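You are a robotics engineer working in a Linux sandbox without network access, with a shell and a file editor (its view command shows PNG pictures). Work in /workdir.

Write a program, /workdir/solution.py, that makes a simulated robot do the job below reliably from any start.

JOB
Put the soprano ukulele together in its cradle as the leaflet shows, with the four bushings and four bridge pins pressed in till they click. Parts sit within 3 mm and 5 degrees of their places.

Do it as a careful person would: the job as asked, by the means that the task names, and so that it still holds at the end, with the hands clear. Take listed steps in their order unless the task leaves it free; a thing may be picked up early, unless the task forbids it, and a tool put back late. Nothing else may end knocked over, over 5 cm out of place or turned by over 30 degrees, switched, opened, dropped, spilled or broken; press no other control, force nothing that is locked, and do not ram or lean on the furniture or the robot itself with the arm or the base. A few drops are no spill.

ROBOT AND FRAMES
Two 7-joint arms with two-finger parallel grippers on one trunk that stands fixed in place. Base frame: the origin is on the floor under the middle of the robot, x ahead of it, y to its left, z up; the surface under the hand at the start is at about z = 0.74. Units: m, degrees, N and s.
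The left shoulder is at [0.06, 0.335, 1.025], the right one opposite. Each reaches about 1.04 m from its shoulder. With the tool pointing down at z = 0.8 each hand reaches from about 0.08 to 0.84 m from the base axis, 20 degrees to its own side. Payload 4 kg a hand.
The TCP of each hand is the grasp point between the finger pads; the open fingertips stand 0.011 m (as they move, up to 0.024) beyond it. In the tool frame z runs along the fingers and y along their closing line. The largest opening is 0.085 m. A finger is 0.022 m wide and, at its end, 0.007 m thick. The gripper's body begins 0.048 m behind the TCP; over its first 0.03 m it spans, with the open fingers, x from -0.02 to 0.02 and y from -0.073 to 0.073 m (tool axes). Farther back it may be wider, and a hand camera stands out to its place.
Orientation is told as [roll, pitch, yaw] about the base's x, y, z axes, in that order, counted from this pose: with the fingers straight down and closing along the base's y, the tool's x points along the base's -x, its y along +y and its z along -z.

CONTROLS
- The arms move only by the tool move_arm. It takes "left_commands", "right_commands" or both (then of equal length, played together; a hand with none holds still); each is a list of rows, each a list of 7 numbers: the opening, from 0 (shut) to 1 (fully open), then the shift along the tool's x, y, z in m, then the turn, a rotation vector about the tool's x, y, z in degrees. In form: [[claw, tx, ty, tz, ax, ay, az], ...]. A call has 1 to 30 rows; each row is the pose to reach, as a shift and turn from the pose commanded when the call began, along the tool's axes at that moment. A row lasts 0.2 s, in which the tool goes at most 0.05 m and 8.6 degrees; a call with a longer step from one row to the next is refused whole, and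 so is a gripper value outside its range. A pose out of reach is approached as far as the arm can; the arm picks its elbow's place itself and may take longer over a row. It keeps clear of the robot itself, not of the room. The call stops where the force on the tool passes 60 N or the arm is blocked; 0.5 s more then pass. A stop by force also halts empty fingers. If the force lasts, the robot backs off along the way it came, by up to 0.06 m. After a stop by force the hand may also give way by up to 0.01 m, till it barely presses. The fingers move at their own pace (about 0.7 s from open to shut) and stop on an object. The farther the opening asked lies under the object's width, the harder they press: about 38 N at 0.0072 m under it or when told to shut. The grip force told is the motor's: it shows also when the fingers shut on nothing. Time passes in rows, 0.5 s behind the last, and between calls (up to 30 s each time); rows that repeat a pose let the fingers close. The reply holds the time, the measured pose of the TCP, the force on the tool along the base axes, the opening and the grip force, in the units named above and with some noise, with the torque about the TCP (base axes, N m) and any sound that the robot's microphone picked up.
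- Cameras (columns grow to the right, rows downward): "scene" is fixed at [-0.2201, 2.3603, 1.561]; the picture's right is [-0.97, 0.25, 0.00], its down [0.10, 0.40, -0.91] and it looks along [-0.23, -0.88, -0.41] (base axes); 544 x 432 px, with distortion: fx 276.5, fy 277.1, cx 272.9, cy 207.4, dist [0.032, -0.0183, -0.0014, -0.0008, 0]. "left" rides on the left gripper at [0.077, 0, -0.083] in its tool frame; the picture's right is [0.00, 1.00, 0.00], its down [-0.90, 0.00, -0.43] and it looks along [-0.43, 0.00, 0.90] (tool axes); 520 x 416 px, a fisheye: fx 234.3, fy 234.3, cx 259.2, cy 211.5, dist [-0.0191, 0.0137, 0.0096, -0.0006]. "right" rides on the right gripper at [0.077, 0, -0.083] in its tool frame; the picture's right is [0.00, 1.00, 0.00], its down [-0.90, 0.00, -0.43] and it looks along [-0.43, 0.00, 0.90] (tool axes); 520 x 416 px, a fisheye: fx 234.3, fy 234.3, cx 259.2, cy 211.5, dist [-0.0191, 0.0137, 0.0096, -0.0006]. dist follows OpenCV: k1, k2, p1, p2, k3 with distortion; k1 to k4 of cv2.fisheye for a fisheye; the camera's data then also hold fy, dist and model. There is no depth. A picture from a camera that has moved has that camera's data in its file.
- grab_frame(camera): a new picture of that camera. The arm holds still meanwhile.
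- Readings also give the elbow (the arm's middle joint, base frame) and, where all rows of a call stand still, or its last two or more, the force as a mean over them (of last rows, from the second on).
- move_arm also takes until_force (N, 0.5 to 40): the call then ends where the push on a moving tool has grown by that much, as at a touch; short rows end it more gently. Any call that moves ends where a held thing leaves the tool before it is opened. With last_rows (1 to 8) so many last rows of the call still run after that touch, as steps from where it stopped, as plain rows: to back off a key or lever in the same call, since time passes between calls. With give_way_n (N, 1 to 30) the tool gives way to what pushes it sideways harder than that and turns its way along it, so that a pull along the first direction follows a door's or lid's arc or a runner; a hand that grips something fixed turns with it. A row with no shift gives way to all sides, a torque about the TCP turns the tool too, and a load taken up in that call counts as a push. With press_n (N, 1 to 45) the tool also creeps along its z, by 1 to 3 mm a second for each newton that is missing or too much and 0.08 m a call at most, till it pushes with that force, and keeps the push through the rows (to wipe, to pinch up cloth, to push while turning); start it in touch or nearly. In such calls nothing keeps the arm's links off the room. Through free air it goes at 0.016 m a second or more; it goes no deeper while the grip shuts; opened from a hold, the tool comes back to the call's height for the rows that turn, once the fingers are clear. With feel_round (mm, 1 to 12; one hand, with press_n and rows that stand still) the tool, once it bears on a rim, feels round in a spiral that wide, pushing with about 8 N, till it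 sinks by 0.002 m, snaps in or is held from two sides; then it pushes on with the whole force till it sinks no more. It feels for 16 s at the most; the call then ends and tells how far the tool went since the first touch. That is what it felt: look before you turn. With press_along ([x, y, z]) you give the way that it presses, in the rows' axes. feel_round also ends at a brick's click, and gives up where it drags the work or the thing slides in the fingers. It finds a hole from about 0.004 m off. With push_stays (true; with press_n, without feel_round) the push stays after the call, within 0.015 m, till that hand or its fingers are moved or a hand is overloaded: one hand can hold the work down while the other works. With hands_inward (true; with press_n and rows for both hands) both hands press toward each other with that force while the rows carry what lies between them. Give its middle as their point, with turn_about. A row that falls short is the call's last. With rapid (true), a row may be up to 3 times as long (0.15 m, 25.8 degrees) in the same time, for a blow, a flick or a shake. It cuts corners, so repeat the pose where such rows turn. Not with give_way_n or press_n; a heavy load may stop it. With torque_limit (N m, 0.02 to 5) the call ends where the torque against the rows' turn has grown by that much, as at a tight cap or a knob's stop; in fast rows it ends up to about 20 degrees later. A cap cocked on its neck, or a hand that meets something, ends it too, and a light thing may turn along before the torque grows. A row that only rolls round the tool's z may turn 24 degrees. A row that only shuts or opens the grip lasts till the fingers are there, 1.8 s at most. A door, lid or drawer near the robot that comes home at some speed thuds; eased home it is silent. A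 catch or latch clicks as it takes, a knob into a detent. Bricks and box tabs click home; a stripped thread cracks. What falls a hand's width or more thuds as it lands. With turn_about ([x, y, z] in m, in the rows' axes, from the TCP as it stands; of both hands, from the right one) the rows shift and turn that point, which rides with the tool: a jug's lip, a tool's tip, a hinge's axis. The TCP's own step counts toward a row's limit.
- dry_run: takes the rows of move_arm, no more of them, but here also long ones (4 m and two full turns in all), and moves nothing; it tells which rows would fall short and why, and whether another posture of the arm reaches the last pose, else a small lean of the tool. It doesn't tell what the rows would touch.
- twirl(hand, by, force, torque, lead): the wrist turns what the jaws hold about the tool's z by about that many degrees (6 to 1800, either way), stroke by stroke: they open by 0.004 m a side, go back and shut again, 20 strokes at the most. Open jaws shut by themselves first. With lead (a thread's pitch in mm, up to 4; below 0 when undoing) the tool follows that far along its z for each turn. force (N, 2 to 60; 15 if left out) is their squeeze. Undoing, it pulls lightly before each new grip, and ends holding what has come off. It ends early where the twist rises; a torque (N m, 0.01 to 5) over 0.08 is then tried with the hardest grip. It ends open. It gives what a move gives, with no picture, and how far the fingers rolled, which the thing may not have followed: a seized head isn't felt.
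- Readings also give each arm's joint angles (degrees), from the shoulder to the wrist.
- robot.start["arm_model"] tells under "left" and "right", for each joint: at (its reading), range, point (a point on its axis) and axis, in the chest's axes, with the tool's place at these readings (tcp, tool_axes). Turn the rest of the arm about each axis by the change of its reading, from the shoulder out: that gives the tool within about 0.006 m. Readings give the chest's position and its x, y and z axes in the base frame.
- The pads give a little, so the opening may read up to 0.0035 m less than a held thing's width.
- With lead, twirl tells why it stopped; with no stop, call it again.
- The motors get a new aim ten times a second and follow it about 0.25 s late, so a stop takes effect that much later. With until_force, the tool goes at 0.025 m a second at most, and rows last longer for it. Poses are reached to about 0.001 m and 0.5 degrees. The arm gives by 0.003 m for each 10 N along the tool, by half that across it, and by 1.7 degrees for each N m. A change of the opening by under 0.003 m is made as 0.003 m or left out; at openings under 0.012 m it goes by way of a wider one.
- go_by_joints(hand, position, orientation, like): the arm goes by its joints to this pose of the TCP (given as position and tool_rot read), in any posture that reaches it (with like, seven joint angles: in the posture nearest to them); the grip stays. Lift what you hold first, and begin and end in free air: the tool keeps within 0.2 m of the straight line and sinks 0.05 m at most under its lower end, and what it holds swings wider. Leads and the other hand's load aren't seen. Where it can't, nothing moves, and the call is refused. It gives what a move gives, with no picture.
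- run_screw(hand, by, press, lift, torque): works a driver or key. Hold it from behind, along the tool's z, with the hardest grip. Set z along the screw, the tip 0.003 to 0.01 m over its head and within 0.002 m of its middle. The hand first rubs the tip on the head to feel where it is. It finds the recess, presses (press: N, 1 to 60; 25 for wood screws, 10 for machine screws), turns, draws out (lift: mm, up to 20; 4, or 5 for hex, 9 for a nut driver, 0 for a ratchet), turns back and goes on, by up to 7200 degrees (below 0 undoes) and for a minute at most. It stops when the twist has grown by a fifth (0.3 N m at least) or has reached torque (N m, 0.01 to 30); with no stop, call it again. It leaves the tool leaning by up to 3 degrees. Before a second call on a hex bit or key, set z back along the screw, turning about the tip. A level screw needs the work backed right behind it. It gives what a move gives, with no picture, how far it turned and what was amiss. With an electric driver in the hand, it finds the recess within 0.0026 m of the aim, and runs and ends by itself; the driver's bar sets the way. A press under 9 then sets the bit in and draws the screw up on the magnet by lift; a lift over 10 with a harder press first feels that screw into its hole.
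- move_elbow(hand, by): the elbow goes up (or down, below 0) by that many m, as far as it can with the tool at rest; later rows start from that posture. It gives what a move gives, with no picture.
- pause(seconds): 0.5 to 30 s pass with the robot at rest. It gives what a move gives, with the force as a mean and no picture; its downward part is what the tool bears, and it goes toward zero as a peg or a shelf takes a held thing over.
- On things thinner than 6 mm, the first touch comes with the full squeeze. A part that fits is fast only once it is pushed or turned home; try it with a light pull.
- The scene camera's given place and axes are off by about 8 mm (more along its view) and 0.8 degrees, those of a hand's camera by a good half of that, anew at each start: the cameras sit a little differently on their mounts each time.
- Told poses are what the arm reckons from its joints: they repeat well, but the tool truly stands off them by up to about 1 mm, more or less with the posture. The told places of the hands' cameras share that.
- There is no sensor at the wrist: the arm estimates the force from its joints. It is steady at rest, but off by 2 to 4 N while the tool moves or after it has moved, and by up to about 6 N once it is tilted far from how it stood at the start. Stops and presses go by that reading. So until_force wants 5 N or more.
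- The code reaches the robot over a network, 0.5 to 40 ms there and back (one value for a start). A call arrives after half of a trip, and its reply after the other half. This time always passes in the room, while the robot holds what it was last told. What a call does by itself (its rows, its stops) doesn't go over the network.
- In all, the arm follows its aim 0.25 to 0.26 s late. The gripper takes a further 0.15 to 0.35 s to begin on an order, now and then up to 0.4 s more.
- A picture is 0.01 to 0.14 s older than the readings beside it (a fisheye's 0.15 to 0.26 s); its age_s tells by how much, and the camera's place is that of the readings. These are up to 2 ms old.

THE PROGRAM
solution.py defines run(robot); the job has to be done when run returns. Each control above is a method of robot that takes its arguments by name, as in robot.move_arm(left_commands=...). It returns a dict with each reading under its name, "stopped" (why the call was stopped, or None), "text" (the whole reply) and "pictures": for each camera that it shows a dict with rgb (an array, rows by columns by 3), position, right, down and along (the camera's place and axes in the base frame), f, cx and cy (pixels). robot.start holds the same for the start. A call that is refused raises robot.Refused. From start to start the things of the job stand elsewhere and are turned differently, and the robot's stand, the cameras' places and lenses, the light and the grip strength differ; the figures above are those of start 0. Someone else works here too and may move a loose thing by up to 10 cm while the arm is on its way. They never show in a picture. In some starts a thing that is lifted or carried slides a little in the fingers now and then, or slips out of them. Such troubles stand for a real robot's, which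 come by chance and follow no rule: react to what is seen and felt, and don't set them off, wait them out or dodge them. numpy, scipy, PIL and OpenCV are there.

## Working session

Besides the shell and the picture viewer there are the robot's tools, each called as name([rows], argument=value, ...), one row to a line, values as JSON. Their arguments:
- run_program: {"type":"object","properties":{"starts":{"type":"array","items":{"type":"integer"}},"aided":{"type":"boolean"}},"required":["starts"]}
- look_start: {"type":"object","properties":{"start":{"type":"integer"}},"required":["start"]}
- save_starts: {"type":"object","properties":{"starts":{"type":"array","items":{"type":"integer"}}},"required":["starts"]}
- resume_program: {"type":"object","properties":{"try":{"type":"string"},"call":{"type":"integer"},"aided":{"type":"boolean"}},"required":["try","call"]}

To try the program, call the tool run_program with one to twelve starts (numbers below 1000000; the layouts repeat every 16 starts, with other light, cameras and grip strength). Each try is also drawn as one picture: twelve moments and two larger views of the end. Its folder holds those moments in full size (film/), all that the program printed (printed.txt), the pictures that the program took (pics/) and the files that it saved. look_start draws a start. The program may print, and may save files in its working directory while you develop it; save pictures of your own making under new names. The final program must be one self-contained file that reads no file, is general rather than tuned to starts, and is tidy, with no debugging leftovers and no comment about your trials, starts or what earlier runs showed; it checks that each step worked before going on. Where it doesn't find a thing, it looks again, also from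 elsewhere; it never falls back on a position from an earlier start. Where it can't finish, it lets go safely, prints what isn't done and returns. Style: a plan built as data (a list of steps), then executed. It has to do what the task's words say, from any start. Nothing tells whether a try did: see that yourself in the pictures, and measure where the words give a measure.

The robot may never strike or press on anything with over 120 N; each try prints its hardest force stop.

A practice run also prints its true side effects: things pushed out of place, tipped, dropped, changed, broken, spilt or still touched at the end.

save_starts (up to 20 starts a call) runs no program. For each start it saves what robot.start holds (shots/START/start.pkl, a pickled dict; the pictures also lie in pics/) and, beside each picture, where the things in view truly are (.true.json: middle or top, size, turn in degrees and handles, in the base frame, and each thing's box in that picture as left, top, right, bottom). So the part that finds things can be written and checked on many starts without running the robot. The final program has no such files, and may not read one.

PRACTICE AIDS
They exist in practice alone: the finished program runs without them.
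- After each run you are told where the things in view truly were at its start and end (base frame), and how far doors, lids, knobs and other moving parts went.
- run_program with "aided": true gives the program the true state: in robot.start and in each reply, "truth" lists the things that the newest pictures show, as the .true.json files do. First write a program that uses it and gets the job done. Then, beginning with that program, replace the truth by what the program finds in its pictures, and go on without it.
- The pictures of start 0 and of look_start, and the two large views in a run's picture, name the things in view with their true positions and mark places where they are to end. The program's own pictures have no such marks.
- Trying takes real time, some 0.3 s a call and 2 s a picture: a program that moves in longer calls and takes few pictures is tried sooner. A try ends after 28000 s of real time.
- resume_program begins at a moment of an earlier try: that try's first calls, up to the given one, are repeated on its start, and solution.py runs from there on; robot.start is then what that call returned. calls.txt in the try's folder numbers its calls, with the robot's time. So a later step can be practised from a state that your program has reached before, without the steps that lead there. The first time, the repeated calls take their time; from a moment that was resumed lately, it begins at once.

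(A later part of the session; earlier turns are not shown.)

```bash
cd /workdir; cat src/35_search.py src/40_hand.py
```

```text
# ---------------------------------------------------------------- searching in pictures

class Plot:
    """A level rectangle of the room, divided into square cells, on which pictures are laid out."""

    def __init__(self, frame, x_range, y_range, cell):
        self.frame, self.cell, self.corner = frame, cell, np.array([x_range[0], y_range[0]], float)
        x, y = np.meshgrid(np.arange(*x_range, cell), np.arange(*y_range, cell))
        self.points = apply(frame, np.dstack([x, y, 0 * x]))

    def place(self, column, row, yaw=0.0):
        return self.frame @ shift(*(self.corner + np.array([column, row]) * self.cell)) @ turn(Z, yaw)

    def stencil(self, polygons, yaw, rim):
        """Some polygons turned about their origin, and a band of a width round them."""
        size = int((max(norm(np.array(p)).max() for p in polygons) + rim) / self.cell) + 2
        inner = np.zeros((2 * size + 1,) * 2, np.uint8)
        for polygon in polygons:
            corners = np.array(polygon) @ turn(Z, yaw)[:2, :2].T / self.cell + size
            cv2.fillPoly(inner, [np.int32(corners * 16)], 1, shift=4)
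        distance = cv2.distanceTransform(1 - inner, cv2.DIST_L2, 3) * self.cell
        return np.float32(inner), np.float32((distance > 0) & (distance <= rim))

    def best(self, scores, yaws, count, apart):
        """The best places in a stack of score maps, one map for each yaw: (score, pose)."""
        top, found = np.max(scores, 0), []
        for _ in range(count):
            row, column = np.unravel_index(top.argmax(), top.shape)
            yaw = yaws[np.argmax([s[row, column] for s in scores])]
            found.append((float(top[row, column]), self.place(column, row, yaw)))
            cv2.circle(top, (int(column), int(row)), int(apart / self.cell), -9, -1)
        return found


def mean_under(stencil, values, seen):
    """The mean of the seen values under a stencil, wherever it is put; unseen parts count for little."""
    total, area = (cv2.filter2D(np.float32(a), -1, stencil, borderType=cv2.BORDER_CONSTANT)
                   for a in (values * seen, seen))
    return total / np.maximum(area, 0.6 * stencil.sum())


def spot_body(view, height, near=None):
    """The likeliest place of the pale top with its dark sound hole: (score, pose)."""
    if near is None:
        plot, yaws = Plot(shift(z=height), (200, 1000), (-550, 550), 3.0), np.arange(-180, 180, 6)
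    else:
        plot, yaws = Plot(near, (-130, 130), (-120, 200), 1.0), np.arange(-6, 7, 1.5)
    colours, seen = view.colours(plot.points)
    light = np.log(colours[..., 0] + colours[..., 1] + 8)
    light -= np.median(light[seen])
    hole, ring = plot.stencil([disc(19)], 0, 32)
    darkness = mean_under(ring, light, seen) - mean_under(hole, light, seen)
    scores = []
    for yaw in yaws:
        top, round_it = plot.stencil([both_sides(BODY_OUTLINE)], yaw, 15)
        paleness = mean_under(top, light, seen) - mean_under(round_it, light, seen)
        scores.append(np.minimum(paleness + 0.3 * darkness, 2 * darkness))
    return plot.best(scores, yaws, 1, 50)[0]


Patch = namedtuple("Patch", "score pose view masked kind lying")


def spot(view, kind, lying, relief, floor, reach, count):
    """Scores and poses of patches that have a part's colour and outline, near a point of a floor."""
    corners = apply(lying, kind.shape.corners)
    breadth, length = np.sort(np.ptp(corners[:, :2], axis=0))
    cell = float(np.clip(length / 60, 1.2, 4))
    plot = Plot(pose(floor + 0.7 * corners[:, 2].max() * Z), (-reach, reach), (-reach, reach), cell)
    colours, seen = view.colours(plot.points)
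    seen &= relief.covers(plot.points)
    tint = cv2.GaussianBlur(np.float32(np.log(colours + 6) @ kind.tint), (0, 0), 0.7)
    tint[~seen] = 9
    window = np.ones((int((breadth + 12) / cell) | 1,) * 2, np.uint8)
    contrast = np.minimum((tint - cv2.morphologyEx(tint, cv2.MORPH_OPEN, window)) / 0.4, 1) * seen
    outlines = [hull(apply(lying, solid.corners)) for solid in kind.shape.solids if solid not in NECK_KEYS]
    yaws = np.arange(0, 360, np.degrees(6 * cell / length))
    if kind.period == 180 or length < breadth + 1:
        yaws = yaws[yaws < (kind.period or 1)]
    scores = []
    for yaw in yaws:
        inner, rim = plot.stencil(outlines, yaw, 3 + cell)
        scores.append(cv2.filter2D(contrast, -1, inner / inner.sum() - rim / rim.sum(), borderType=cv2.BORDER_CONSTANT))
    return [found for found in plot.best(scores, yaws, count, 0.4 * length + 4) if found[0] > 0.2]


def shows(patch, part):
    """Whether a patch lies on the picture of a part."""
    outline = hull(patch.view.pixels(apply(part.pose, part.kind.shape.corners)))
    return cv2.pointPolygonTest(np.float32(outline), patch.view.pixels(patch.pose[:3, 3]).tolist(), True) > -3


def settlings(patch, relief):
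    """The poses in which a part would rest on something and be seen as a patch."""
    kind = patch.kind
    eye, top = patch.view.camera[:3, 3], 0.7 * apply(patch.lying, kind.shape.corners)[:, 2].max()
    sight = patch.pose[:3, 3] - eye
    flips = (0, 180) if kind.period == 360 or kind is PINS else (0,)
    found = []
    for floor in np.unique(relief.under(Plot(pose(patch.pose[:3, 3]), (-90, 90), (-90, 90), 2.5).points).round()):
        place = pose(eye + sight * (floor + top - eye[2]) / sight[2] - top * Z, patch.pose[:3, :3])
        borne = abs(relief.under(apply(place @ patch.lying, kind.shape.corners)) - floor) < 1.5
        if borne.mean() > 0.25:
            found += [place @ turn(Z, flip) @ patch.lying for flip in flips]
    return found


def witnesses(views, point, relief):
    """The pictures that have a point in sight, the nearest first."""
    able = [v for v in views if v.sees(apply(inv(v.camera), point)) and relief.in_sight(v.camera[:3, 3], point)]
    return sorted(able, key=lambda view: norm(view.camera[:3, 3] - point))


def confirm(views, kind, guess):
    return best_fit(views, kind.shape, guess, kind.slides, [3, 3, kind.height_doubt, 0.3, 0.3, 5], (7, 5, 3, 2, 2))


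def in_holders(views, kind, relief):
    """The parts of a kind, not known yet, that some pictures show in the workboard's holders."""
    found = []
    for holder in kind.holders:
        guess = relief.board @ shift(*holder)
        able = witnesses(views, apply(guess, kind.shape.middle * (1, 1, 0)), relief)
        if able and all(norm(part.pose[:3, 3] - guess[:3, 3]) > 8 for part in relief.parts):
            seen = confirm(able[:2], kind, guess)
            if seen.score > kind.least:
                found.append(Part(kind, seen.pose))
    return found


def lookalikes(kind, relief, decoys):
    """Solids round all that is known and could be taken for a part of a kind."""
    solids = [apply(relief.board, lathed([(34, 0)]))]
    for part in relief.parts + [decoy for decoy in decoys if decoy.kind.name == kind.name]:
        if part.kind.tint == kind.tint:
            solids += part.kind.shape.solids_at(part.pose)
        elif kind.tint != REDDISH:
            solids += [apply(part.pose, corners) for corners in part.kind.glints]
    return solids


def lying_about(views, kind, wanted, relief, decoys=(), floor=None, reach=260):
    """Up to so many parts of a kind that some pictures show and that are not known yet, the surest first."""
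    patches = []
    for view in views:
        centre = np.r_[view.camera[:2, 3], relief.board[2, 3] + BOARD] if floor is None else floor
        masked = view.behind(lookalikes(kind, relief, decoys))
        for form, tip in product(kind.forms, kind.lyings):
            patches += [Patch(score, place, view, masked, form, form.lying(tip))
                        for score, place in spot(masked, form, form.lying(tip), relief, centre, reach, wanted + 5)]
    patches.sort(key=lambda patch: -patch.score)
    found = []
    while patches and (len(found) < wanted or patches[0].score > found[wanted - 1].sureness):
        first = patches[0]
        alike = [p for p in patches if p.view is first.view and norm(p.pose[:3, 3] - first.pose[:3, 3]) < 8]
        others = [view for view in views if view is not first.view]
        fits = [(confirm([first.view] + witnesses(others, apply(guess, patch.kind.shape.middle), relief)[:1],
                         patch.kind, guess), patch.kind) for patch in alike for guess in settlings(patch, relief)]
        patches = [p for p in patches if not any(p is q for q in alike)]
        if not fits:
            continue
        best, form = max(fits, key=lambda item: item[0].score + item[1].odds)
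        part = Part(form, best.pose, sureness=first.score * best.score)
        if (best.score > kind.least and relief.covers(part.middle + 22 * X)
                and (kind.long or first.masked.sees(apply(inv(first.view.camera), part.middle)))
                and not any(part.overlaps(other) for other in relief.parts)):
            patches = [p for p in patches if not shows(p, part)]
            found = sorted(found + [part], key=lambda item: -item.sureness)
    return found[:wanted]


# ---------------------------------------------------------------- arms and hands

class Trouble(Exception):
    """A step did not work out."""


class Lost(Trouble):
    """A part is not where it was thought to be."""


class Doubtful(Lost):
    """What was taken for a part may be none."""


class Stuck(Trouble):
    """A part is in its place, but will not go home."""


def hand_underside(opening):
    """Points, in the tool's frame, on those faces of the hand that look toward its fingertips."""
    tip, half = fingertip(opening), opening / 2
    faces = [(-12, 12, half, half + 8.5, tip), (-10, 10, half, half + 15, tip - 5), (-12, 12, half, half + 21, tip - 14),
             (-13, 13, half, half + 25, tip - 24), (-15, 15, 0, half + 29, tip - 34), (-20, 20, 0, half + 37, tip - 44),
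             (-21, 21, 0, 74, -48), (0, 102, 0, 26, -58), (-62, 0, 0, 40, -78)]
    return np.array([(x, side * y, z) for x0, x1, y0, y1, z in faces for side in (-1, 1)
                     for x in np.linspace(x0, x1, 9) for y in np.linspace(y0, y1, 7)])


class Arm:
    """The joints of one arm, for choosing postures that are far from their limits."""

    EASY = np.array([-10, 55, -35, 70, 30, 65, 0])
    SCALE = np.array([120, 120, 50, 200, 80, 200, 500])
    LOW = np.array([-110, 0, -110, 24, -120, 22, -155])
    HIGH = np.array([90, 95, 60, 130, 120, 102, 155])

    def __init__(self, model, chest):
        self.at, self.range = np.array(model["at"]), np.array(model["range"])
        self.points = np.array(model["point"]) * 1000 + chest
        self.axes = unit(np.array(model["axis"]))
        self.tool = pose(np.array(model["tcp"]) * 1000 + chest,
                         Rotation.from_matrix(np.array(model["tool_axes"]).T).as_matrix())
        self.shoulder = self.points[1]
        self.wrist = apply(inv(self.tool), self.points[5])
        self.hand_sense = np.sign(self.axes[6] @ self.tool[:3, 2])

    def forward(self, joints):
        T = np.eye(4)
        for point, axis, angle in zip(self.points, self.axes, joints - self.at):
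            step = turn(axis, angle)
            step[:3, 3] = point - step[:3, :3] @ point
            T = T @ step
        return T @ self.tool

    def stretch(self, tool):
        """How far the wrist is from the shoulder."""
        return norm(apply(tool, self.wrist) - self.shoulder)

    def posture(self, tool, seeds=None):
        """The easiest joint angles for a pose of the tool, and how awkward they are."""
        def strain(joints):
            miss = as_six(inv(tool) @ self.forward(joints))
            beyond = np.maximum(self.LOW - joints, 0) + np.maximum(joints - self.HIGH, 0)
            return np.r_[miss[:3], 3 * miss[3:], (joints - self.EASY) / self.SCALE, beyond / 8]

        if seeds is None:
            seeds = [np.r_[self.EASY[:6], roll] for roll in (-120, 0, 120)]
        low, high = self.range[:, 0] + 3, self.range[:, 1] - 3
        best = min((optimize.least_squares(strain, np.clip(seed, low + 1, high - 1), bounds=(low, high),
                                           ftol=1e-3, max_nfev=40) for seed in seeds), key=lambda r: r.cost)
        return best.x, 2 * best.cost


class Hand:
    """One arm with its gripper and camera."""

    def __init__(self, robot, side):
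        self.robot, self.side = robot, side
        start = robot.start
        self.arm = Arm(start["arm_model"][side], np.array(start["chest position"]) * 1000)
        self.offset = np.zeros(3)       # from the arm's readings to the places told for its camera
        self.balance = np.ones(3)
        self.clicked = False
        self.load = self.held = None    # the part that it holds, and that part's pose in the tool's frame
        self.least_gap = 0.0            # a narrower gap means that it has lost the part
        self.read(start)
        self.aim, self.opening = self.tool, min(self.gap, 85)
        self.first_view = View(start["pictures"][side], self)
        self.told_mount = inv(self.tool) @ self.first_view.told
        self.mount = self.told_mount

    def read(self, reply):
        rotation = Rotation.from_euler("xyz", reply[f"{self.side}_tool_rot"], degrees=True).as_matrix()
        self.tool = pose(np.array(reply[f"{self.side}_position"]) * 1000 + self.offset, rotation) @ DOWN
        self.gap = reply[f"{self.side}_finger_gap"] * 1000
        self.force = np.array(reply[f"{self.side}_ft_force"])
        self.joints = np.array(reply[f"{self.side}_joint angles"])
        self.elbow = reply[f"{self.side}_elbow"][2] * 1000
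        self.reply = reply
        self.clicked |= bool(re.search(r"heard:.*(snap|click)", reply.get("text", "")))
        return reply

    def order(self, control, **arguments):
        try:
            return self.read(control(**arguments))
        except self.robot.Refused as refusal:
            raise Trouble(f"the robot refused a move ({refusal})") from None

    def look(self):
        view = View(self.robot.grab_frame(camera=self.side)["pictures"][self.side], self)
        self.tool = view.tool
        return view

    def learn_told_mount(self, readings, views):
        """Finds how the places told for the camera follow from the arm's readings."""
        terms = np.vstack([np.c_[T[:3, :3], np.eye(3)] for T in readings] + [0.05 * np.eye(6)[3:]])
        gaps = np.concatenate([view.told[:3, 3] - T[:3, 3] for T, view in zip(readings, views)] + [np.zeros(3)])
        answer = np.linalg.lstsq(terms, gaps, rcond=None)[0]
        turns = Rotation.from_matrix([(inv(T) @ view.told)[:3, :3] for T, view in zip(readings, views)])
        self.told_mount = self.mount = pose(answer[:3], turns.mean().as_matrix())
        self.offset, self.aim = self.offset + answer[3:], pose(answer[3:]) @ self.aim
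        self.tool = views[-1].tool

    def play(self, path, gain=0.4, **options):
        """Runs rows through some poses, and keeps track of the pose that the arm now aims at.

        gain says how far to go by the readings for that; it is 0 if the tool may end up resting on something.
        """
        rows = [[self.opening / 85, *(as_six(inv(self.aim) @ T) * [0.001, 0.001, 0.001, 1, 1, 1]).tolist()]
                for T in path]
        reply = self.order(self.robot.move_arm, **{f"{self.side}_commands": rows}, **options)
        sinking, self.aim = path[-1][2, 3] < self.aim[2, 3] + 2, path[-1]
        if reply["stopped"]:
            self.aim = self.tool
        elif gain and norm(self.force) < 10:
            off = as_six(inv(self.aim) @ self.tool)
            self.aim = self.aim @ nudge(off * (1.0 if norm(off[:3]) > 0.9 or norm(off[3:]) > 1 else gain))
        if self.load and (self.gap < self.least_gap or "left the tool" in str(reply["stopped"])):
            self.load = None
            raise Lost("it slipped out of the fingers")
        if sinking and "leant on" in reply["text"]:
            raise Trouble(f"the {self.side} arm touches something")
        return reply

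    def follow(self, path, **options):
        """Goes through some poses, until it is stopped or falls short."""
        for first in range(0, len(path), 30):
            rows = path[first:first + 30]
            reply = self.play(rows, **options)
            distance, angle = gap_between(self.tool, rows[-1])
            if reply["stopped"] or distance > 12 or angle > 1.5:
                break

    def way_to(self, target, pace=35.0, swing=7.0):
        """Poses along the straight way to a pose, so many millimetres and degrees apart.

        It rolls the way round that the last joint allows.
        """
        way = inv(self.aim) @ target
        roll = roll_of(way)
        tilt = as_six(way @ turn(Z, -roll))
        if abs(roll) > 90 or abs(roll) > 10 and abs(self.joints[6] + self.arm.hand_sense * roll) > 110:
            wanted = self.arm.hand_sense * (self.arm.posture(target)[0][6] - self.joints[6])
            roll += 360.0 * round((wanted - roll) / 360)
        count = int(np.ceil(max(norm(tilt[:3]) / pace, np.hypot(norm(tilt[3:]), roll) / swing, 1e-3)))
        return [self.aim @ nudge(tilt * k / count) @ turn(Z, roll * k / count) for k in range(1, count + 1)]

    def move(self, target, opening=None, pace=35.0, settle=1, **options):
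        """Goes straight to a pose, and stays there for some rows to settle."""
        if opening is not None:
            self.opening = opening
        self.follow(self.way_to(target, pace) + [target] * settle, **options)

    def poise(self, target, **options):
        """Goes to a pose as exactly as it can, with the elbow well above the bench."""
        self.move(target, settle=2, **options)
        if self.elbow < self.arm.shoulder[2] - 60:
            self.order(self.robot.move_elbow, hand=self.side, by=0.1)
            note("elbow", self.elbow, self.joints, as_six(inv(target) @ self.tool))
        for _ in range(3):
            if gap_between(self.tool, target)[0] > 0.35 and not self.reply["stopped"]:
                self.play([target] * 2, gain=0.7)

    def travel(self, target, height, opening=None):
        """Goes up to a height, over to a pose and down to it."""
        if self.tool[2, 3] < height - 3:
            self.move(self.in_reach(at_height(self.aim, height), 719), settle=0)
        over = self.in_reach(at_height(target, max(height, target[2, 3])), 719)
        if max(gap_between(self.aim, over)) > 3:
            self.move(over, opening, settle=0)
        if gap_between(self.tool, over)[1] > 3 and not self.reply["stopped"]:
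            note("JUMP", self.joints, gap_between(self.tool, over))
            self.rise(70)
            self.jump(self.in_reach(shift(z=70) @ over))
        self.move(target, opening, pace=20, settle=3)
        if gap_between(self.tool, target)[0] > 5 or gap_between(self.tool, target)[1] > 3:
            raise Trouble(f"the {self.side} hand did not get where it was sent")

    def jump(self, target, joints=None):
        """Goes by its joints to a pose, in an easy posture."""
        if joints is None:
            joints = self.arm.posture(target)[0]
        angles = Rotation.from_matrix((target @ DOWN)[:3, :3]).as_euler("xyz", degrees=True)
        self.order(self.robot.go_by_joints, hand=self.side, orientation=angles.tolist(), like=joints.tolist(),
                   position=((target[:3, 3] - self.offset) / 1000).tolist())
        self.aim = self.tool

    def fingers(self, opening):
        self.opening, self.load = min(opening, 85), None
        self.play([self.aim] * 2)

    def lower(self, target, force=7.0, pace=1.5, **options):
        """Goes to a pose until it meets some force, and tells how far above the pose it stands."""
        self.move(target, pace=pace, until_force=force, **options)
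        return self.tool[2, 3] - target[2, 3]

    def feel(self, target):
        """Sets the fingertips lightly on what lies a little above a pose, and tells how far above it they stand."""
        self.lower(target, 6, pace=3, gain=0)
        for _ in range(8):
            if self.lower(shift(z=-3) @ self.tool, 6, pace=1, gain=0) > 1.7 or self.tool[2, 3] < target[2, 3] - 2:
                break
        return self.tool[2, 3] - target[2, 3]

    def rise(self, distance, pace=20.0, **options):
        self.move(self.in_reach(shift(z=distance) @ self.tool, 719), pace=pace, **options)

    def in_reach(self, tool, stretch=700):
        """The pose, drawn level toward the shoulder as far as needed."""
        while self.arm.stretch(tool) > stretch:
            tool = pose(5 * unit((self.arm.shoulder - apply(tool, self.arm.wrist)) * (1, 1, 0))) @ tool
        return tool

    def leaning(self, tool, pivot, stretch=716, pitching=6):
        """The pose, leaned about a point of the tool as far as needed to reach it, mostly by pitching."""
        def leaned(angles):
            return tool @ pose(pivot) @ nudge(np.r_[0, 0, 0, angles, 0]) @ inv(pose(pivot))

        angles = np.zeros(2)
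        while self.arm.stretch(leaned(angles)) > stretch and norm(angles) < 40:
            slope = np.array([self.arm.stretch(leaned(angles + d)) - self.arm.stretch(leaned(angles))
                              for d in 0.1 * np.eye(2)])
            angles -= 0.25 * unit(slope * (1, pitching))
        return leaned(angles)
```

```bash
cd /workdir; cat src/50_bench.py src/90_run.py
```

```text
# ---------------------------------------------------------------- the bench and the cameras

CLEAR = 55.0                    # an empty hand passes over everything with its TCP this high
SPRUCE = np.array([163, 134, 84])


def above(frame, x, y, z, yaw=0.0):
    """The tool pointing down at a point of a frame; at yaw 0 its camera is on the -x side."""
    return frame @ shift(x, y, z) @ turn(Z, yaw) @ DOWN


class Bench:
    """The two hands and what they know of the work."""

    def __init__(self, robot):
        self.hands = {side: Hand(robot, side) for side in ("left", "right")}
        self.board = None               # the frame of the body as it was found in its cradle
        self.parts, self.views = [], []
        self.doubts = []                # parts that did not show where they were thought to be

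    def height(self, z):
        return self.board[2, 3] + z

    def relief(self, without=None, zone=WORKSPACE):
        return Relief(self.board, [part for part in self.parts if part is not without], zone)

    @property
    def decoys(self):
        """What has been taken for a part more than once, and was none."""
        return [a for a, b in combinations(self.doubts, 2) if a.overlaps(b)]

    def loose(self, kind):
        return [part for part in self.parts if part.kind.name == kind.name and not part.fitted]

    def missing(self, kind):
        return max(kind.count - sum(part.kind.name == kind.name for part in self.parts), 0)

    def park(self, hand):
        side = 1 if hand.side == "left" else -1
        spot = shift(400, side * 480, self.height(200)) @ turn(Z, side * 45) @ DOWN
        if gap_between(hand.tool, spot)[0] > 20:
            hand.travel(spot, self.height(120))

    def take_hand(self, side):
        """One hand, with the other out of its way."""
        for other in self.hands.values():
            if other.side != side:
                self.park(other)
        return self.hands[side]

    def find_body(self):
        top = 740 - TABLE
        score, body = max((spot_body(hand.first_view, top) for hand in self.hands.values()), key=lambda f: f[0])
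        for hand in self.hands.values():
            if score < 0.6:
                hand.move(shift(550, 150 * np.sign(hand.tool[1, 3]), 1080) @ DOWN)
                score, body = spot_body(hand.look(), top)
        if score < 0.6:
            raise Trouble("the body is not in sight")
        self.board = body

    def tune_camera(self, side):
        """Learns how a camera sits on its hand and how it renders colours, from a touch and views of the body."""
        hand = self.take_hand(side)
        sign = 1 if side == "left" else -1
        on_top = hand.in_reach(above(self.board, -30, sign * 40, fingertip(0), sign * 45), 712)
        hand.travel(shift(z=25) @ on_top, self.height(CLEAR), 0)
        top = self.height(hand.feel(shift(z=-15) @ on_top) - 15) - hand.offset[2]
        note("top", top, hand.force)
        readings, views = [], []
        for x, y, z, yaw, lean in ((50, 0, 90, 0, 0), (0, 50, 70, 90, 0), (0, 20, 110, 90, 20), (-40, 0, 70, 180, 0)):
            spot = above(self.board, x, sign * (y + 40), z, sign * yaw) @ turn(Y, lean)
            hand.travel(hand.in_reach(spot), self.height(CLEAR), 85)
            readings.append(hand.tool)
            views.append(hand.look())
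        hand.learn_told_mount(readings, views)
        self.board = at_height(self.board, top + hand.offset[2])

        colours, seen = views[0].colours(Plot(self.board, (-45, 45), (40, 100), 3).points)
        hand.balance = hand.balance * SPRUCE / np.median(colours[seen], 0)
        fingers = [(view, finger_shape(view.gap), lambda x: inv(hand.mount @ nudge(x)) @ DOWN) for view in views]
        x, _ = refine(fingers, [4, 4, 2, 0, 0, 0], (16, 12, 8, 5, 3))
        hand.mount = hand.mount @ nudge(x)

        body = spot_body(views[0], self.height(0), self.board)[1]
        marks = [(view, BODY, lambda x, tool=view.tool: inv(tool @ hand.mount @ nudge(x)) @ body @ nudge(x[6:]))
                 for view in views]
        x, counts = refine(marks + fingers, [5, 5, 5, 0.6, 0.6, 0.6, 5, 5, 0, 0, 0, 3], (10, 8, 6, 4, 3, 2, 2))
        seen, fitting = np.sum(counts, 0)
        note("tuned", fitting / seen, x, counts)
        if fitting < 0.6 * seen:
            raise Trouble(f"the {side} camera's views of the body do not agree")
        hand.mount, self.board = hand.mount @ nudge(x), body @ nudge(x[6:])

    def look_from(self, hand, spots):
        """Pictures with the tool over some points of the workboard, each given with a yaw."""
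        views = []
        for x, y, z, yaw in spots:
            hand.travel(hand.in_reach(above(self.board, x, y, z, yaw)), self.height(max(z, CLEAR)), 85)
            views.append(hand.look())
        return views

    def survey(self, side, aside=0, zone=WORKSPACE):
        """Takes pictures of one hand's half of a zone."""
        near, far, end = (110, 330, 520) if side == "left" else (-140, -400, -520)
        spots = [(50, near, 180), (50, far, 180), (-40, far, 0), (-40, near, 0)]
        if zone is TABLETOP:
            spots += [(-220, near, 0), (-220, far, 0), (-120, end, 0), (20, end, 0)]
        self.views += self.look_from(self.take_hand(side), [(x - aside, y + aside, 110, yaw) for x, y, yaw in spots])

    def take_stock(self, kinds=KINDS, zone=WORKSPACE):
        """Finds the parts that are not known yet in the pictures of the latest surveys."""
        for kind in kinds:
            self.parts += in_holders(self.views, kind, self.relief())[:self.missing(kind)]
        for kind in kinds:
            if self.missing(kind):
                self.parts += lying_about(self.views, kind, self.missing(kind), self.relief(zone=zone), self.decoys)
        self.views = []

    def search_near(self, kind, point):
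        """Looks for a part round a point, from close by and from two sides."""
        x, y, _ = apply(inv(self.board), point)
        views = self.look_from(self.take_hand(kind.side), [(min(x, 120) - 40, y - 25, 70, 180), (x + 40, y + 25, 70, 0)])
        floor = apply(self.board, (x, y, BOARD))
        self.parts += (in_holders(views, kind, self.relief())
                       or lying_about(views, kind, 1, self.relief(), self.decoys, floor, 220))

    def notice_pins(self, view, point):
        """Finds anew, in a picture from close by, the pins that lie round a point."""
        near = [pin for pin in self.loose(PINS) if norm(pin.middle - point) < 50]
        relief = Relief(self.board, [part for part in self.parts if part not in near])
        for found in lying_about([view], PINS, 3, relief, floor=point - 3 * Z, reach=50):
            known = min(near, key=lambda pin: norm(pin.middle - found.middle), default=None)
            if known and norm(known.middle - found.middle) < 10:
                near.remove(known)
                known.pose, known.sureness = found.pose, found.sureness
            elif found.sureness > 0.4:
                self.parts.append(found)

    def locate(self, kind):
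        """Makes sure that a loose part of a kind is known, looking all over the table if need be."""
        for aside in (0, 60, -50):
            for side in sorted(self.hands, key=lambda side: side != kind.side):
                if not self.loose(kind):
                    self.survey(side, aside, TABLETOP)
                    self.take_stock([kind], TABLETOP)
            if self.loose(kind):
                return
            self.doubts = []
        raise Trouble(f"no {kind.name} is in sight")


# ---------------------------------------------------------------- the plan

def make_plan():
    """The steps in the leaflet's order, each as (what it achieves, action, arguments)."""
    joints = [
        Joint("the neck", NECKS, BODIES, BODY, shift(0, -73.2, 0), entry=39, guided=12, push_at=-12),
        Joint("the fretboard", FRETBOARDS, NECKS, NECK, shift(0, -171.6, 5), entry=5.6, guided=4.5, push_at=112),
        Joint("the nut", NUTS, NECKS, HEAD, shift(0, -175.05, 7.4), entry=8.6, guided=2.3, drop=5.5),
        *[Joint(f"bushing {n}", BUSHINGS, NECKS, HEAD, shift(x, y, 3.5), entry=15, guided=11, release=1.8, clicks=True)
          for n, (x, y) in enumerate(POSTS, 1)],
        Joint("the bridge", BRIDGES, BODIES, BODY, shift(0, 107, 8), entry=6, guided=2.5),
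        Joint("the saddle", SADDLES, BRIDGES, BRIDGE, shift(0, -6.95, 4.5), entry=5.5, guided=2.5),
        *[Joint(f"pin {n}", PINS, BRIDGES, BRIDGE, shift(x, 5, 4.9) @ turn(Z, 5), entry=16.3, guided=9.2, release=7,
                clicks=True) for n, x in enumerate(STRINGS[::-1], 1)],
    ]
    return [
        ("find the body", Work.find_body),
        ("tune the left camera", Work.tune_camera, "left"),
        ("look over the left half of the bench", Work.survey, "left"),
        ("tune the right camera", Work.tune_camera, "right"),
        ("look over the right half of the bench", Work.survey, "right"),
        ("find the parts", Work.take_stock),
        ("make way for the neck", Work.make_way, joints[0]),
        *[(f"fit {joint.name}", Work.assemble, joint) for joint in joints],
        ("check the nut and the fretboard", Work.check, joints[2], joints[1]),
        ("check the bridge and the saddle", Work.check, joints[7], joints[8]),
        ("take the hands away", Work.stand_clear),
    ]


def attempt(work, what, action, *arguments):
    """Carries out a step, once more if there is hope; tells whether it worked."""
    for _ in range(2):
        try:
            action(work, *arguments)
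            return True
        except Exception as trouble:
            print(f"Could not {what}: {trouble}.")
            with suppress(Trouble):
                work.stand_clear()
            if isinstance(trouble, Stuck):
                break
    return False


def run(robot):
    work, plan = Work(robot), make_plan()
    for number, step in enumerate(plan):
        if not attempt(work, *step):
            print("Not done:", "; ".join(what for what, *_ in plan[number:]))
            return
    print("The ukulele is put together.")
```

```bash
cd /workdir; sed -n 1,290p src/60_work.py
```

```text
# ---------------------------------------------------------------- taking and fitting parts

@dataclass(eq=False)
class Joint:
    """A place that a part goes to."""
    name: str
    kind: Kind
    base: Kind
    landmarks: Shape        # what shows of the base when the part's turn comes
    seat: np.ndarray        # the part's pose in the base's frame
    entry: float            # how high over its seat the part meets its guides
    guided: float           # under this height its guides have surely taken it
    drop: float = np.inf    # so they have if it gets this far under the highest rim that it has rested on
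    release: float = -2.0   # how far down the fingers take it
    push_at: float = 0.0    # the y on the part at which it is pressed home
    clicks: bool = False    # whether it has to be pressed in till it clicks
    part: Part = None


# Where each hand turns parts over: x, y, z in the body's frame, and the yaw of the tool.
STAGES = {"left": (0, 138, 0, 90), "right": (0, -198.5, 5, 180)}

# part: its pose, spun to suit the grip; proper: whether it can be fitted or turned over with that grip
Grip = namedtuple("Grip", "tool width opening part proper")


def upright_grip(kind, place):
    x, y, z, yaw = kind.grip
    return above(place @ turn(X, -kind.tip), x, y, z + fingertip(kind.width), yaw)


def reachable_grip(hand, kind, place):
    """The tool's pose for taking a part, leaned as far as needed; its higher pad still reaches the usual depth."""
    upright = upright_grip(kind, place)
    tool = hand.leaning(upright, Z * fingertip(kind.width))
    pitch, roll = abs((inv(upright) @ tool)[2, :2])
    return pose((kind.width / 2 * roll - 11 * pitch) * upright[:3, 2]) @ tool


def proper_grips(hand, part):
    """The grips with which a part can be fitted or turned over, the handiest first."""
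    kind = part.kind
    spins = [0] if kind.tip else range(0, 360, kind.period or 30)
    level = part.pose if kind.period or kind.tip else part.pose @ turn(Z, -heading(part.pose[:, 0]))
    places = sorted((level @ turn(Z, spin) for spin in spins), key=lambda T: -upright_grip(kind, T)[0, 0])
    return [Grip(reachable_grip(hand, kind, place @ slide @ slide), kind.width, kind.width + play, place, True)
            for place in places for slide in (kind.slides if kind.long else [shift()]) for play in (12, 6)]


def rough_grips(hand, part):
    """Grips that only serve to get a part away from something, the firmest first."""
    kind, grips = part.kind, []
    if kind.long:
        return [Grip(reachable_grip(hand, kind, part.pose @ shift(y=y)), kind.width, kind.width + play, part.pose, False)
                for y in (-60, 60, -75, 75, -90, 90) for play in (12, 8)]
    yaws = sorted(range(0, 360, 90 if kind.period else 15), key=lambda yaw: min(yaw % 90, -yaw % 90))
    for (pitch, reaches), yaw in product(((0, (0, -5, 5, -8, 8)), (30, (0,)), (-25, (0,)), (48, (0,)),
                                          (0, (-9.5, 9.5)), (65, (0,))), yaws):
        frame = part.pose @ turn(X, -kind.tip) @ turn(Z, yaw)
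        corners = apply(inv(frame) @ part.pose, kind.shape.corners)
        low, high = corners.min(0), corners.max(0)
        width, depth = min(high[1] - low[1], 85), max(low[2] + 1.5, -12) if pitch else kind.grip[2]
        for x in reaches:
            tool = (above(frame, x, (low[1] + high[1]) / 2, depth) @ turn(Y, pitch)
                    @ shift(9 * np.sign(pitch), 0, -fingertip(width)))
            if width < 75 and hand.arm.stretch(tool) < 716:
                grips.append(Grip(tool, width, width + 6, part.pose, False))
    return grips


def squared(kind, held):
    """A part's pose in the tool's frame once the pads have centred it and squared it up; a broad one keeps its list."""
    tip = shift(z=fingertip(kind.width))
    upright = upright_grip(kind, np.eye(4)) @ tip
    kept = (1, 0, 1, kind.width > 20, 1, 0)
    return tip @ inv(upright @ nudge(as_six(inv(upright) @ inv(held) @ tip) * kept))


def slid(hand):
    """How much deeper than usual a held pin sits between the fingers."""
    return hand.held[0, 3] - PINS.grip[1] if hand.load.kind is PINS else 0


def recognise(part, views):
    """Decides from some close pictures which way up and which way round a part lies."""
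    def merit(seen, form):
        if form.telltale:
            return seen.score + fit(views, form.telltale, seen.pose, [0] * 6, (2,)).score - 0.3
        return seen.score + form.odds

    fits = [(fit(views, form.shape, part.pose @ turn(Z, spin), [1, 1, 0.4, 0.3, 0.3, 3], (3, 2, 2)), form)
            for form in part.kind.forms for spin in ((0, 180) if form.period == 360 else (0,))
            if abs(form.shape.middle[2] - part.kind.shape.middle[2]) < 0.1]
    note("recognise", [(part.kind.forms.index(form), round(seen.score, 2), round(merit(seen, form), 2)) for seen, form in fits])
    seen, part.kind = max(fits, key=lambda item: merit(*item))
    part.pose = seen.pose


def misfit(part, seat):
    """How far a part is from a pose: across and up in millimetres, and in degrees."""
    off = inv(seat) @ part.pose
    way = apply(off, part.kind.shape.middle) - part.kind.shape.middle
    period = part.kind.period
    spin = (roll_of(off) + period / 2) % period - period / 2 if period else 0
    return norm(way[:2]), way[2], np.hypot(angle_between(off[:3, 2], Z), spin)


class Work(Bench):
    """The assembly, one part at a time."""

    def __init__(self, robot):
        super().__init__(robot)
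        self.body = None
        self.done = []                  # the joints that have their parts
        self.failed = []                # poses of the tool at which a grip came to nothing

    def base_of(self, joint):
        if self.body is None:
            self.body = Part(BODIES, self.board, fitted=True)
        return next(part for part in [self.body] + self.parts if part.kind is joint.base)

    def seat_of(self, joint):
        return self.base_of(joint).pose @ joint.seat

    def choose_grip(self, hand, part):
        """The handiest grip for which there is room; if it can be helped, one that keeps the part in sight."""
        relief = self.relief(without=part)
        grips = [grip for grip in proper_grips(hand, part) + rough_grips(hand, part) if relief.leaves_room(grip.tool, grip.opening)]
        if not grips:
            raise Doubtful("there is no room for the fingers beside it")
        return min(grips, key=lambda grip: (
            sum(np.less(gap_between(grip.tool, tool), (6, 25)).all() for tool in self.failed), not grip.proper,
            not relief.in_sight((grip.tool @ hand.mount)[:3, 3], part.middle)))

    def awkwardness(self, hand, part):
        try:
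            return 0 if self.choose_grip(hand, part).proper else 1
        except Trouble:
            return 2

    def examine(self, hand, part):
        """Looks at a loose part from straight above and from just short of taking it; returns the grip for it."""
        kind, views = part.kind, []
        for back, up in [(60, 35)] if kind is PINS else [(60, 35), (0, 16)]:
            grip = self.choose_grip(hand, part)
            spot = hand.in_reach(shift(z=up) @ grip.tool @ shift(x=-back), 719)
            while not self.relief().leaves_room(shift(z=-6) @ spot, grip.opening):
                spot = hand.in_reach(shift(z=4) @ spot, 719)
            if back:
                hand.travel(spot, self.height(CLEAR), grip.opening)
            else:
                self.go(hand, spot, grip.opening)
            views += witnesses([hand.look()], part.middle, self.relief(without=part))
            if views:
                if kind is PINS:
                    self.notice_pins(views[0], part.middle)
                spread = [3, 3, kind.height_doubt if len(views) > 1 else 0.4, 0.3, 0.3, 5]
                seen = best_fit(views, kind.shape, part.pose, kind.slides, spread)
                note("examine", kind.name, seen, part.pose)
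                if seen.scores[0] < 0.8 * kind.least or seen.scores[-1] < 0.5 * kind.least:
                    raise Doubtful("it is not where it was seen")
                part.pose = seen.pose
        if part.sureness < 1 and views and len(kind.forms) > 1:
            recognise(part, views)
        return self.choose_grip(hand, part)

    def feel_floor(self, hand, grip):
        """Lowers the open fingers onto what a thin part lies on; returns the grip for that height."""
        growth = fingertip(grip.width) - fingertip(grip.opening)
        rise = shift(z=hand.feel(shift(z=-2 - growth) @ grip.tool) - 1.3)
        if rise[2, 3] > 3.5:
            raise Lost("something is in the way of the fingers")
        note("floor", rise[2, 3], hand.force)
        hand.move(rise @ grip.tool)
        return grip._replace(tool=rise @ grip.tool, part=rise @ grip.part)

    def take(self, hand, part, grip):
        """Grips a part and lifts it off."""
        kind = part.kind
        self.failed.append(grip.tool)
        self.go(hand, hand.in_reach(shift(z=14) @ grip.tool, 719), grip.opening)
        if kind.thin:
            grip = self.feel_floor(hand, grip)
        elif hand.lower(grip.tool, 8, pace=4) > 2:
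            raise Lost("something is in the way of the fingers")
        hand.fingers(0)
        note("grip", hand.gap, hand.tool[2, 3] - grip.tool[2, 3])
        hand.least_gap = 0.45 * kind.width if grip.proper else 1.3
        if hand.gap < hand.least_gap:
            raise Lost("the fingers closed on nothing")
        if grip.proper and abs(hand.gap - kind.width) > 0.3 + kind.width / 4:
            raise Doubtful("what the fingers closed on is not as wide as it")
        self.failed.pop()
        part.pose, held = grip.part, inv(hand.tool) @ grip.part
        hand.load, hand.held = part, squared(kind, held) if grip.proper else held
        hand.rise(12, pace=4, until_force=12)
        if hand.reply["stopped"]:
            hand.move(grip.tool)
            hand.fingers(grip.opening)
            raise Lost("it does not come away")

    def glide(self, hand, target):
        """Goes to over a pose of the tool, keeping low over all that is on the way."""
        relief, points = self.relief(without=hand.load), hand_underside(max(hand.gap, hand.opening))
        if hand.load:
            points = np.vstack([points, apply(hand.held, hand.load.kind.shape.bulk)])
        path = [hand.aim] + hand.way_to(target, pace=25)
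        needs = [max(T[2, 3], T[2, 3] + 10 - min(relief.gap(apply(V, points)) for V in np.linspace(T, U, 4)))
                 if relief.covers(T[:3, 3]) else max(T[2, 3], self.height(CLEAR))
                 for T, U in zip(path, path[1:] + path[-1:])]
        rows = np.arange(len(path))
        heights = (needs - 25 * np.maximum(abs(rows - rows[:, None] + 0.5) - 1.5, 0)).max(1)
        path = [hand.in_reach(at_height(T, height), 719) for T, height in zip(path, heights)]
        hand.follow(hand.way_to(path[0]) + path[1:])

    def go(self, hand, target, opening=0):
        """Takes a hand and its load to a pose of the tool; a long part is turned only once it is there."""
        hand.opening = opening
        if hand.load and hand.load.kind.long and gap_between(hand.tool, target)[1] > 30:
            self.glide(hand, pose(target[:3, 3], hand.tool[:3, :3]))
        if norm((target - hand.aim)[:2, 3]) > 3 or gap_between(hand.aim, target)[1] > 3:
            self.glide(hand, target)
        hand.travel(target, hand.aim[2, 3])

    def lay_aside(self, hand, keep_clear=()):
        """Lays the held part on the nearest free stretch of the workboard or the table."""
        part, here = hand.load, hand.tool
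        relief = Relief(self.board, [p for p in self.parts if p is not part] + list(keep_clear))
        corners = apply(here @ hand.held, part.kind.shape.corners) - here[:3, 3]
        patch = Plot(np.eye(4), *zip(corners.min(0)[:2] - 30, corners.max(0)[:2] + 30), 3).points
        spots = Plot(self.board, (-230, 130), (-420, 400), 10).points.reshape(-1, 3)
        for spot in spots[np.argsort(norm(spots - here[:3, 3]))]:
            floor = relief.under(patch + spot)
            target = at_height(pose(spot, here[:3, :3]), floor.max() - corners[:, 2].min())
            if np.ptp(floor) < 1 and floor.max() < self.height(BOARD + 1) and relief.leaves_room(shift(z=2) @ target, 85):
                break
        self.go(hand, shift(z=10) @ target)
        hand.lower(shift(z=-3) @ target, 6, pace=2)
        part.pose = hand.tool @ hand.held
        hand.fingers(hand.gap + 10)
        hand.rise(25)

    def turn_over(self, hand):
        """Sets the held part down on top of the instrument, a quarter turn nearer to upright."""
        part, stage = hand.load, apply(self.board, STAGES[hand.side][:3])
        tool = above(self.board, 0, 0, 0, STAGES[hand.side][3]) @ turn(Y, 82)
        corners = apply(tool @ hand.held, part.kind.shape.corners)
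        tool = pose(stage - np.r_[corners.mean(0)[:2], corners[:, 2].min()]) @ tool
        self.go(hand, self.upright(shift(z=10) @ tool))
        hand.move(shift(z=10) @ tool)
        high = hand.lower(shift(z=-5) @ tool, 6)
        note("set down", high - 5, hand.force, hand.elbow, hand.joints)
        part.kind = part.kind.righted
        part.pose = pose(stage) @ turn(Z, heading((tool @ hand.held)[:, 0])) @ part.kind.lying(0)
        hand.fingers(hand.gap + 8)
        hand.rise(30)
        hand.move(self.upright(hand.tool))

    def measure_hold(self, hand, taken, views):
        """Finds in some pictures how a part sits in the fingers."""
        kind = hand.load.kind
        pivot = shift(z=fingertip(kind.width))
        starts = kind.slides[:3] if kind.long else [shift(x) for x in (0, 3, -3, 6, -6)]
        spread = [1, 0.3, 0.4, 1, 2, 1] if kind.period == 360 else [1, 0, 0.3, 0, 0.5, 0]
        if kind is PINS:
            pivot, starts, spread = pose(taken[:3, 3]), [turn(X, tip) for tip in (5, 0, 10)], [1.5, 0.2, 0.15, 0, 4, 1]
        seen = best_fit([view.riding() for view in views], kind.in_hand or kind.shape, taken, starts, spread,
                        (4, 3, 2, 2), pivot)
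        note("hold", kind.name, seen._replace(pose=hand.tool @ seen.pose), hand.tool @ taken, hand.tool @ pivot)
        hand.held = seen.pose if seen.score > 0.25 else taken

    def bare(self, part, views):
        """Some pictures, less the parts that have been fitted on top of one."""
        later = [other for other in self.parts if other.fitted and other.pose[2, 3] > part.pose[2, 3] + 2]
        return [view.behind([s for other in later for s in other.kind.shape.solids_at(other.pose)]) for view in views]

    def measure_base(self, joint, views, covered=False):
        """Finds anew where a joint's base lies, and tells whether it showed; what has been fitted moves with it."""
        base = self.base_of(joint)
        level = self.height(sum(done.seat[2, 3] for done in self.done if done.part is base))
        guess = shift(*base.pose[:2, 3], base.pose[2, 3] if covered else level) @ turn(Z, heading(base.pose[:, 0]))
        seen = fit(self.bare(base, views), joint.landmarks, guess, [1.5, 1.5, 0.1 if covered else 0.7, 0.1, 0.1, 0.5])
        note("base", joint.base.name, seen, guess, self.seat_of(joint))
        if seen.score < 0.3:
            return False
        base.pose = seen.pose
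        for done in self.done:
            if done.base is joint.base is not BODIES:
```

```bash
cd /workdir; sed -n 291,540p src/60_work.py
```

```text
                done.part.pose = self.seat_of(done)
        return True

    def tool_at(self, hand, joint, height):
        """The tool's pose when the held part is at a height over its seat."""
        return self.seat_of(joint) @ shift(z=height) @ inv(hand.held)

    def line_up(self, hand, joint, taken):
        """Brings the held part just over its place, and measures both until the pictures ask for no more change."""
        kind, views = joint.kind, []
        if kind is PINS:
            lookouts = [self.tool_at(hand, joint, joint.entry + 10) @ shift(0, y, z) for y, z in ((30, -82), (-30, -76))]
        else:
            lookouts = [self.tool_at(hand, joint, joint.entry + 22) @ (shift(y=45) if kind.long else shift(x=-60))]
        if hand.tool[2, 2] < -0.7:
            self.go(hand, self.upright(lookouts[0]) if kind is PINS else lookouts[0])
        for lookout in lookouts:
            if max(gap_between(hand.aim, lookout)) > 3:
                hand.move(lookout, settle=3)
            views.append(hand.look())
        self.measure_hold(hand, taken, views)
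        if kind is PINS and (not -3 < slid(hand) < 1.6 or self.tool_at(hand, joint, 0)[2, 2] > 0.1):
            raise Trouble("it has slid in the fingers")
        hand.move(self.tool_at(hand, joint, joint.entry + 16))
        for _ in range(3):
            hand.poise(self.tool_at(hand, joint, joint.entry + (9 if kind is PINS else 6)), pace=4, until_force=8)
            entry, latest = self.tool_at(hand, joint, joint.entry), hand.look()
            if kind is not PINS:        # a pin's point does not show against the bridge
                self.measure_hold(hand, taken, [latest])
            if not self.measure_base(joint, [view.behind(kind.shape.solids_at(view.tool @ hand.held))
                                             for view in views + [latest]]):
                raise Trouble(f"the {joint.base.name} is not where it was")
            if max(gap_between(entry, self.tool_at(hand, joint, joint.entry))) < 2.5:
                return

    def insert(self, hand, joint):
        """Lines the held part up with its place, tries lightly here and there till it goes in, and lets it go."""
        taken, hand.clicked = hand.held, False
        for offsets in joint.kind.tries:
            self.line_up(hand, joint, taken)
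            release, rim = joint.release + slid(hand), 0
            for x, y, spin in offsets:
                seated = self.seat_of(joint) @ shift(x, y) @ turn(Z, spin) @ inv(hand.held)
                hand.poise(shift(z=joint.entry + 2) @ seated, pace=4)
                note("poised", as_six(inv(shift(z=joint.entry + 2) @ seated) @ hand.tool), hand.elbow)
                high = hand.lower(shift(z=release) @ seated, 6) + release
                note("lowered", x, y, spin, high, hand.force, as_six(inv(seated) @ hand.tool))
                if joint.clicks and release + 1.2 < high < joint.entry - 2:
                    high = hand.lower(at_height(hand.tool, seated[2, 3] + release), 9) + release
                    note("again", high, hand.force, as_six(inv(seated) @ hand.tool))
                rim = max(rim, min(high, joint.entry + 1))
                if high < max(joint.guided, rim - joint.drop):
                    if joint.kind is PINS:      # the fingers have to open above its neighbour
                        hand.move(at_height(hand.tool, seated[2, 3] + release + 3.3), pace=4)
                        note("raised", hand.tool[2, 3] - seated[2, 3])
                    joint.part, hand.load.pose = hand.load, hand.tool @ hand.held
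                    hand.fingers(joint.kind.width + 7)
                    hand.rise(22)
                    return
                hand.move(at_height(hand.aim, seated[2, 3] + joint.entry + 3), pace=4, settle=0, until_force=8)
        raise Trouble("it does not go in")

    def upright(self, tool):
        """A pose that is pitched over, pitched back till the tool points down, a little higher."""
        return shift(z=25) @ pose(tool[:3, 3]) @ turn(Z, heading(tool[:3, 1]) - 90) @ DOWN

    def over_seat(self, joint, z):
        """The tool pointing down at a height over the spot at which a part is pressed."""
        frame = self.base_of(joint).pose @ pose(joint.seat[:3, 3])
        return above(frame, 0, joint.push_at, z, joint.kind.grip[3])

    def touch(self, hand, joint):
        """Sets the fingertips on a part, close astride a tuner's post; returns their pose were it home."""
        opening = 6 if joint.kind is BUSHINGS else 0
        home = self.over_seat(joint, (3.7 if joint.kind is PINS else 0) + fingertip(opening))
        home = hand.leaning(home, Z * fingertip(opening), 712)
        hand.travel(shift(z=20) @ home, hand.tool[2, 3], 2 * opening)
        if opening:
            hand.lower(shift(z=3.5) @ home, 6, pace=4)
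            hand.fingers(opening)
            note("astride", hand.tool[2, 3] - home[2, 3], hand.gap, hand.force, hand.reply[hand.side + "_grip_force"])
        hand.lower(shift(z=-4.5) @ home, 6, pace=2)
        note("touch", hand.tool[2, 3] - home[2, 3], hand.gap, hand.force)
        if hand.tool[2, 3] < home[2, 3] - 2.3:
            raise Lost("it is not in its place")
        return home

    def press(self, hand, home, forces):
        """Presses on what the fingers touch, ever harder until it clicks; tells whether it did."""
        for force in forces:
            high = hand.lower(shift(z=-20) @ home, force, pace=1) - 20
            note("pushed", force, high, hand.gap, hand.force, hand.reply[hand.side + "_grip_force"], hand.clicked)
            hand.move(hand.tool)
            if hand.clicked:
                break
        if hand.opening:
            hand.fingers(20)
        hand.rise(22)
        return hand.clicked

    def look_at_place(self, hand, joint):
        """Two pictures of a part's place, from which its base is measured anew."""
        views = []
        for back in (0, 60):
            spot = hand.in_reach(self.over_seat(joint, 45) @ shift(x=-back), 712)
            hand.travel(spot, spot[2, 3], 70)
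            views.append(hand.look())
        self.measure_base(joint, [view.behind(joint.kind.shape.solids_at(joint.part.pose)) for view in views],
                          joint.kind is not PINS)
        return views

    def inspect(self, joint, views):
        """Finds a part at its place in some pictures; returns its misfit."""
        kind, seat, views = joint.kind, self.seat_of(joint), self.bare(joint.part, views)
        seen = fit(views, kind.shape, seat, [1.5, 1.5, 3, 2, 2, 2])
        note("inspect", kind.name, seen, seat)
        if any(fit([view], kind.shape, seen.pose, [0.5, 0.5, 0, 0, 0, 0], NEAR).score < 0.5 * kind.least for view in views):
            raise Lost("it does not show in its place")
        joint.part.pose = seen.pose
        return misfit(joint.part, seat)

    def settle_in(self, hand, joint):
        """Checks a part that was let go in its place, and presses it down if it stands proud."""
        for force in (14, 25, None):
            across, up, angle = self.inspect(joint, self.look_at_place(hand, joint))
            note("misfit", across, up, angle)
            if across < 2 and abs(up) < (1.5 if force == 14 else 2.7) and angle < 3:
                return
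            if force is None or across > 3.5 or angle > 15:
                raise Trouble("it does not sit in its place")
            self.press(hand, self.touch(hand, joint), [force])

    def click_in(self, hand, joint):
        """Presses a part that was let go in its place until it clicks."""
        if joint.kind is PINS:
            hand.move(self.upright(hand.tool))
        for _ in range(3):
            self.look_at_place(hand, joint)
            if self.press(hand, self.touch(hand, joint), (26, 33, 40)):
                return
        raise Stuck("it does not click")

    def fetch(self, hand, part):
        """Takes a part so that it can be fitted; if need be, it is first moved to a free place and set upright."""
        for _ in range(5):
            grip = self.examine(hand, part)
            self.take(hand, part, grip)
            if not grip.proper:
                self.lay_aside(hand)
            elif part.kind.righted:
                self.turn_over(hand)
            else:
                return
        raise Trouble("it cannot be got at")

    def let_go(self, hand):
        """Leaves a hand empty, pointing down and clear of the work."""
        if not hand.load:
            hand.fingers(hand.gap + 6)
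        hand.rise(25)
        if hand.tool[2, 2] > -0.7:
            hand.move(self.upright(hand.tool))
        if hand.load:
            self.lay_aside(hand)

    def recover(self, hand, part, trouble):
        """Empties the hand after a mishap with a part, and looks for the part if it is gone."""
        if isinstance(trouble, Stuck):
            raise trouble
        print(f"The {part.kind.name}: {trouble}.")
        note("TROUBLE", as_six(inv(self.board) @ hand.tool))
        point = hand.tool[:3, 3]
        try:
            self.let_go(hand)
        except Lost as slip:
            return self.recover(hand, part, slip)
        if isinstance(trouble, Doubtful):
            self.doubts.append(part)
            point = part.middle
        if isinstance(trouble, Lost):
            self.parts.remove(part)
            self.search_near(part.kind, point)

    def assemble(self, joint):
        """Fits a part, starting anew whenever something goes wrong."""
        for _ in range(10):
            self.locate(joint.kind)
            hand = self.take_hand(joint.kind.side)
            part = min(self.loose(joint.kind),
                       key=lambda part: (part is not joint.part, part.sureness < 0.25, self.awkwardness(hand, part)))
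            try:
                self.fetch(hand, part)
                self.insert(hand, joint)
                (self.click_in if joint.clicks else self.settle_in)(hand, joint)
            except Trouble as trouble:
                self.recover(hand, part, trouble)
            else:
                part.pose, part.fitted = self.seat_of(joint), True
                self.done.append(joint)
                return
        raise Trouble("it went wrong every time")

    def make_way(self, joint):
        """Moves the pins that could not be got at once the part of a joint is in its place."""
        fitted = Part(joint.kind, self.seat_of(joint))
        for _ in range(6):
            pins = [pin for pin in self.loose(PINS) if (abs(apply(inv(fitted.pose), pin.middle)[:2] + (0, 145)) < (60, 155)).all()]
            if not pins:
                return
            hand = self.take_hand(PINS.side)
            try:
                self.take(hand, pins[0], self.examine(hand, pins[0]))
                self.lay_aside(hand, [fitted])
            except Trouble as trouble:
                self.recover(hand, pins[0], trouble)

    def sits(self, joint, views):
        """Whether some pictures show a part within the bounds of its place."""
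        try:
            across, up, angle = self.inspect(joint, views)
        except Lost:
            return False
        note("misfit", across, up, angle)
        return np.hypot(across, up) < 3 and angle < 5

    def check(self, *joints):
        """Looks whether some parts that lie close together still sit in their places, and mends what it can."""
        hand = self.take_hand(joints[0].kind.side)
        hand.rise(30)
        views = self.look_at_place(hand, joints[0])
        for joint in [joint for joint in joints if not self.sits(joint, views)]:
            try:
                self.settle_in(hand, joint)
            except Trouble as trouble:
                if joint.kind not in (NUTS, SADDLES):
                    raise Stuck(f"{joint.name} has left its place") from None
                self.done.remove(joint)
                joint.part.fitted = False
                self.recover(hand, joint.part, trouble)
                self.assemble(joint)

    def stand_clear(self):
        """Empties both hands and takes them away from the work."""
        for hand in self.hands.values() if self.board is not None else ():
            self.let_go(hand)
            self.park(hand)
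```

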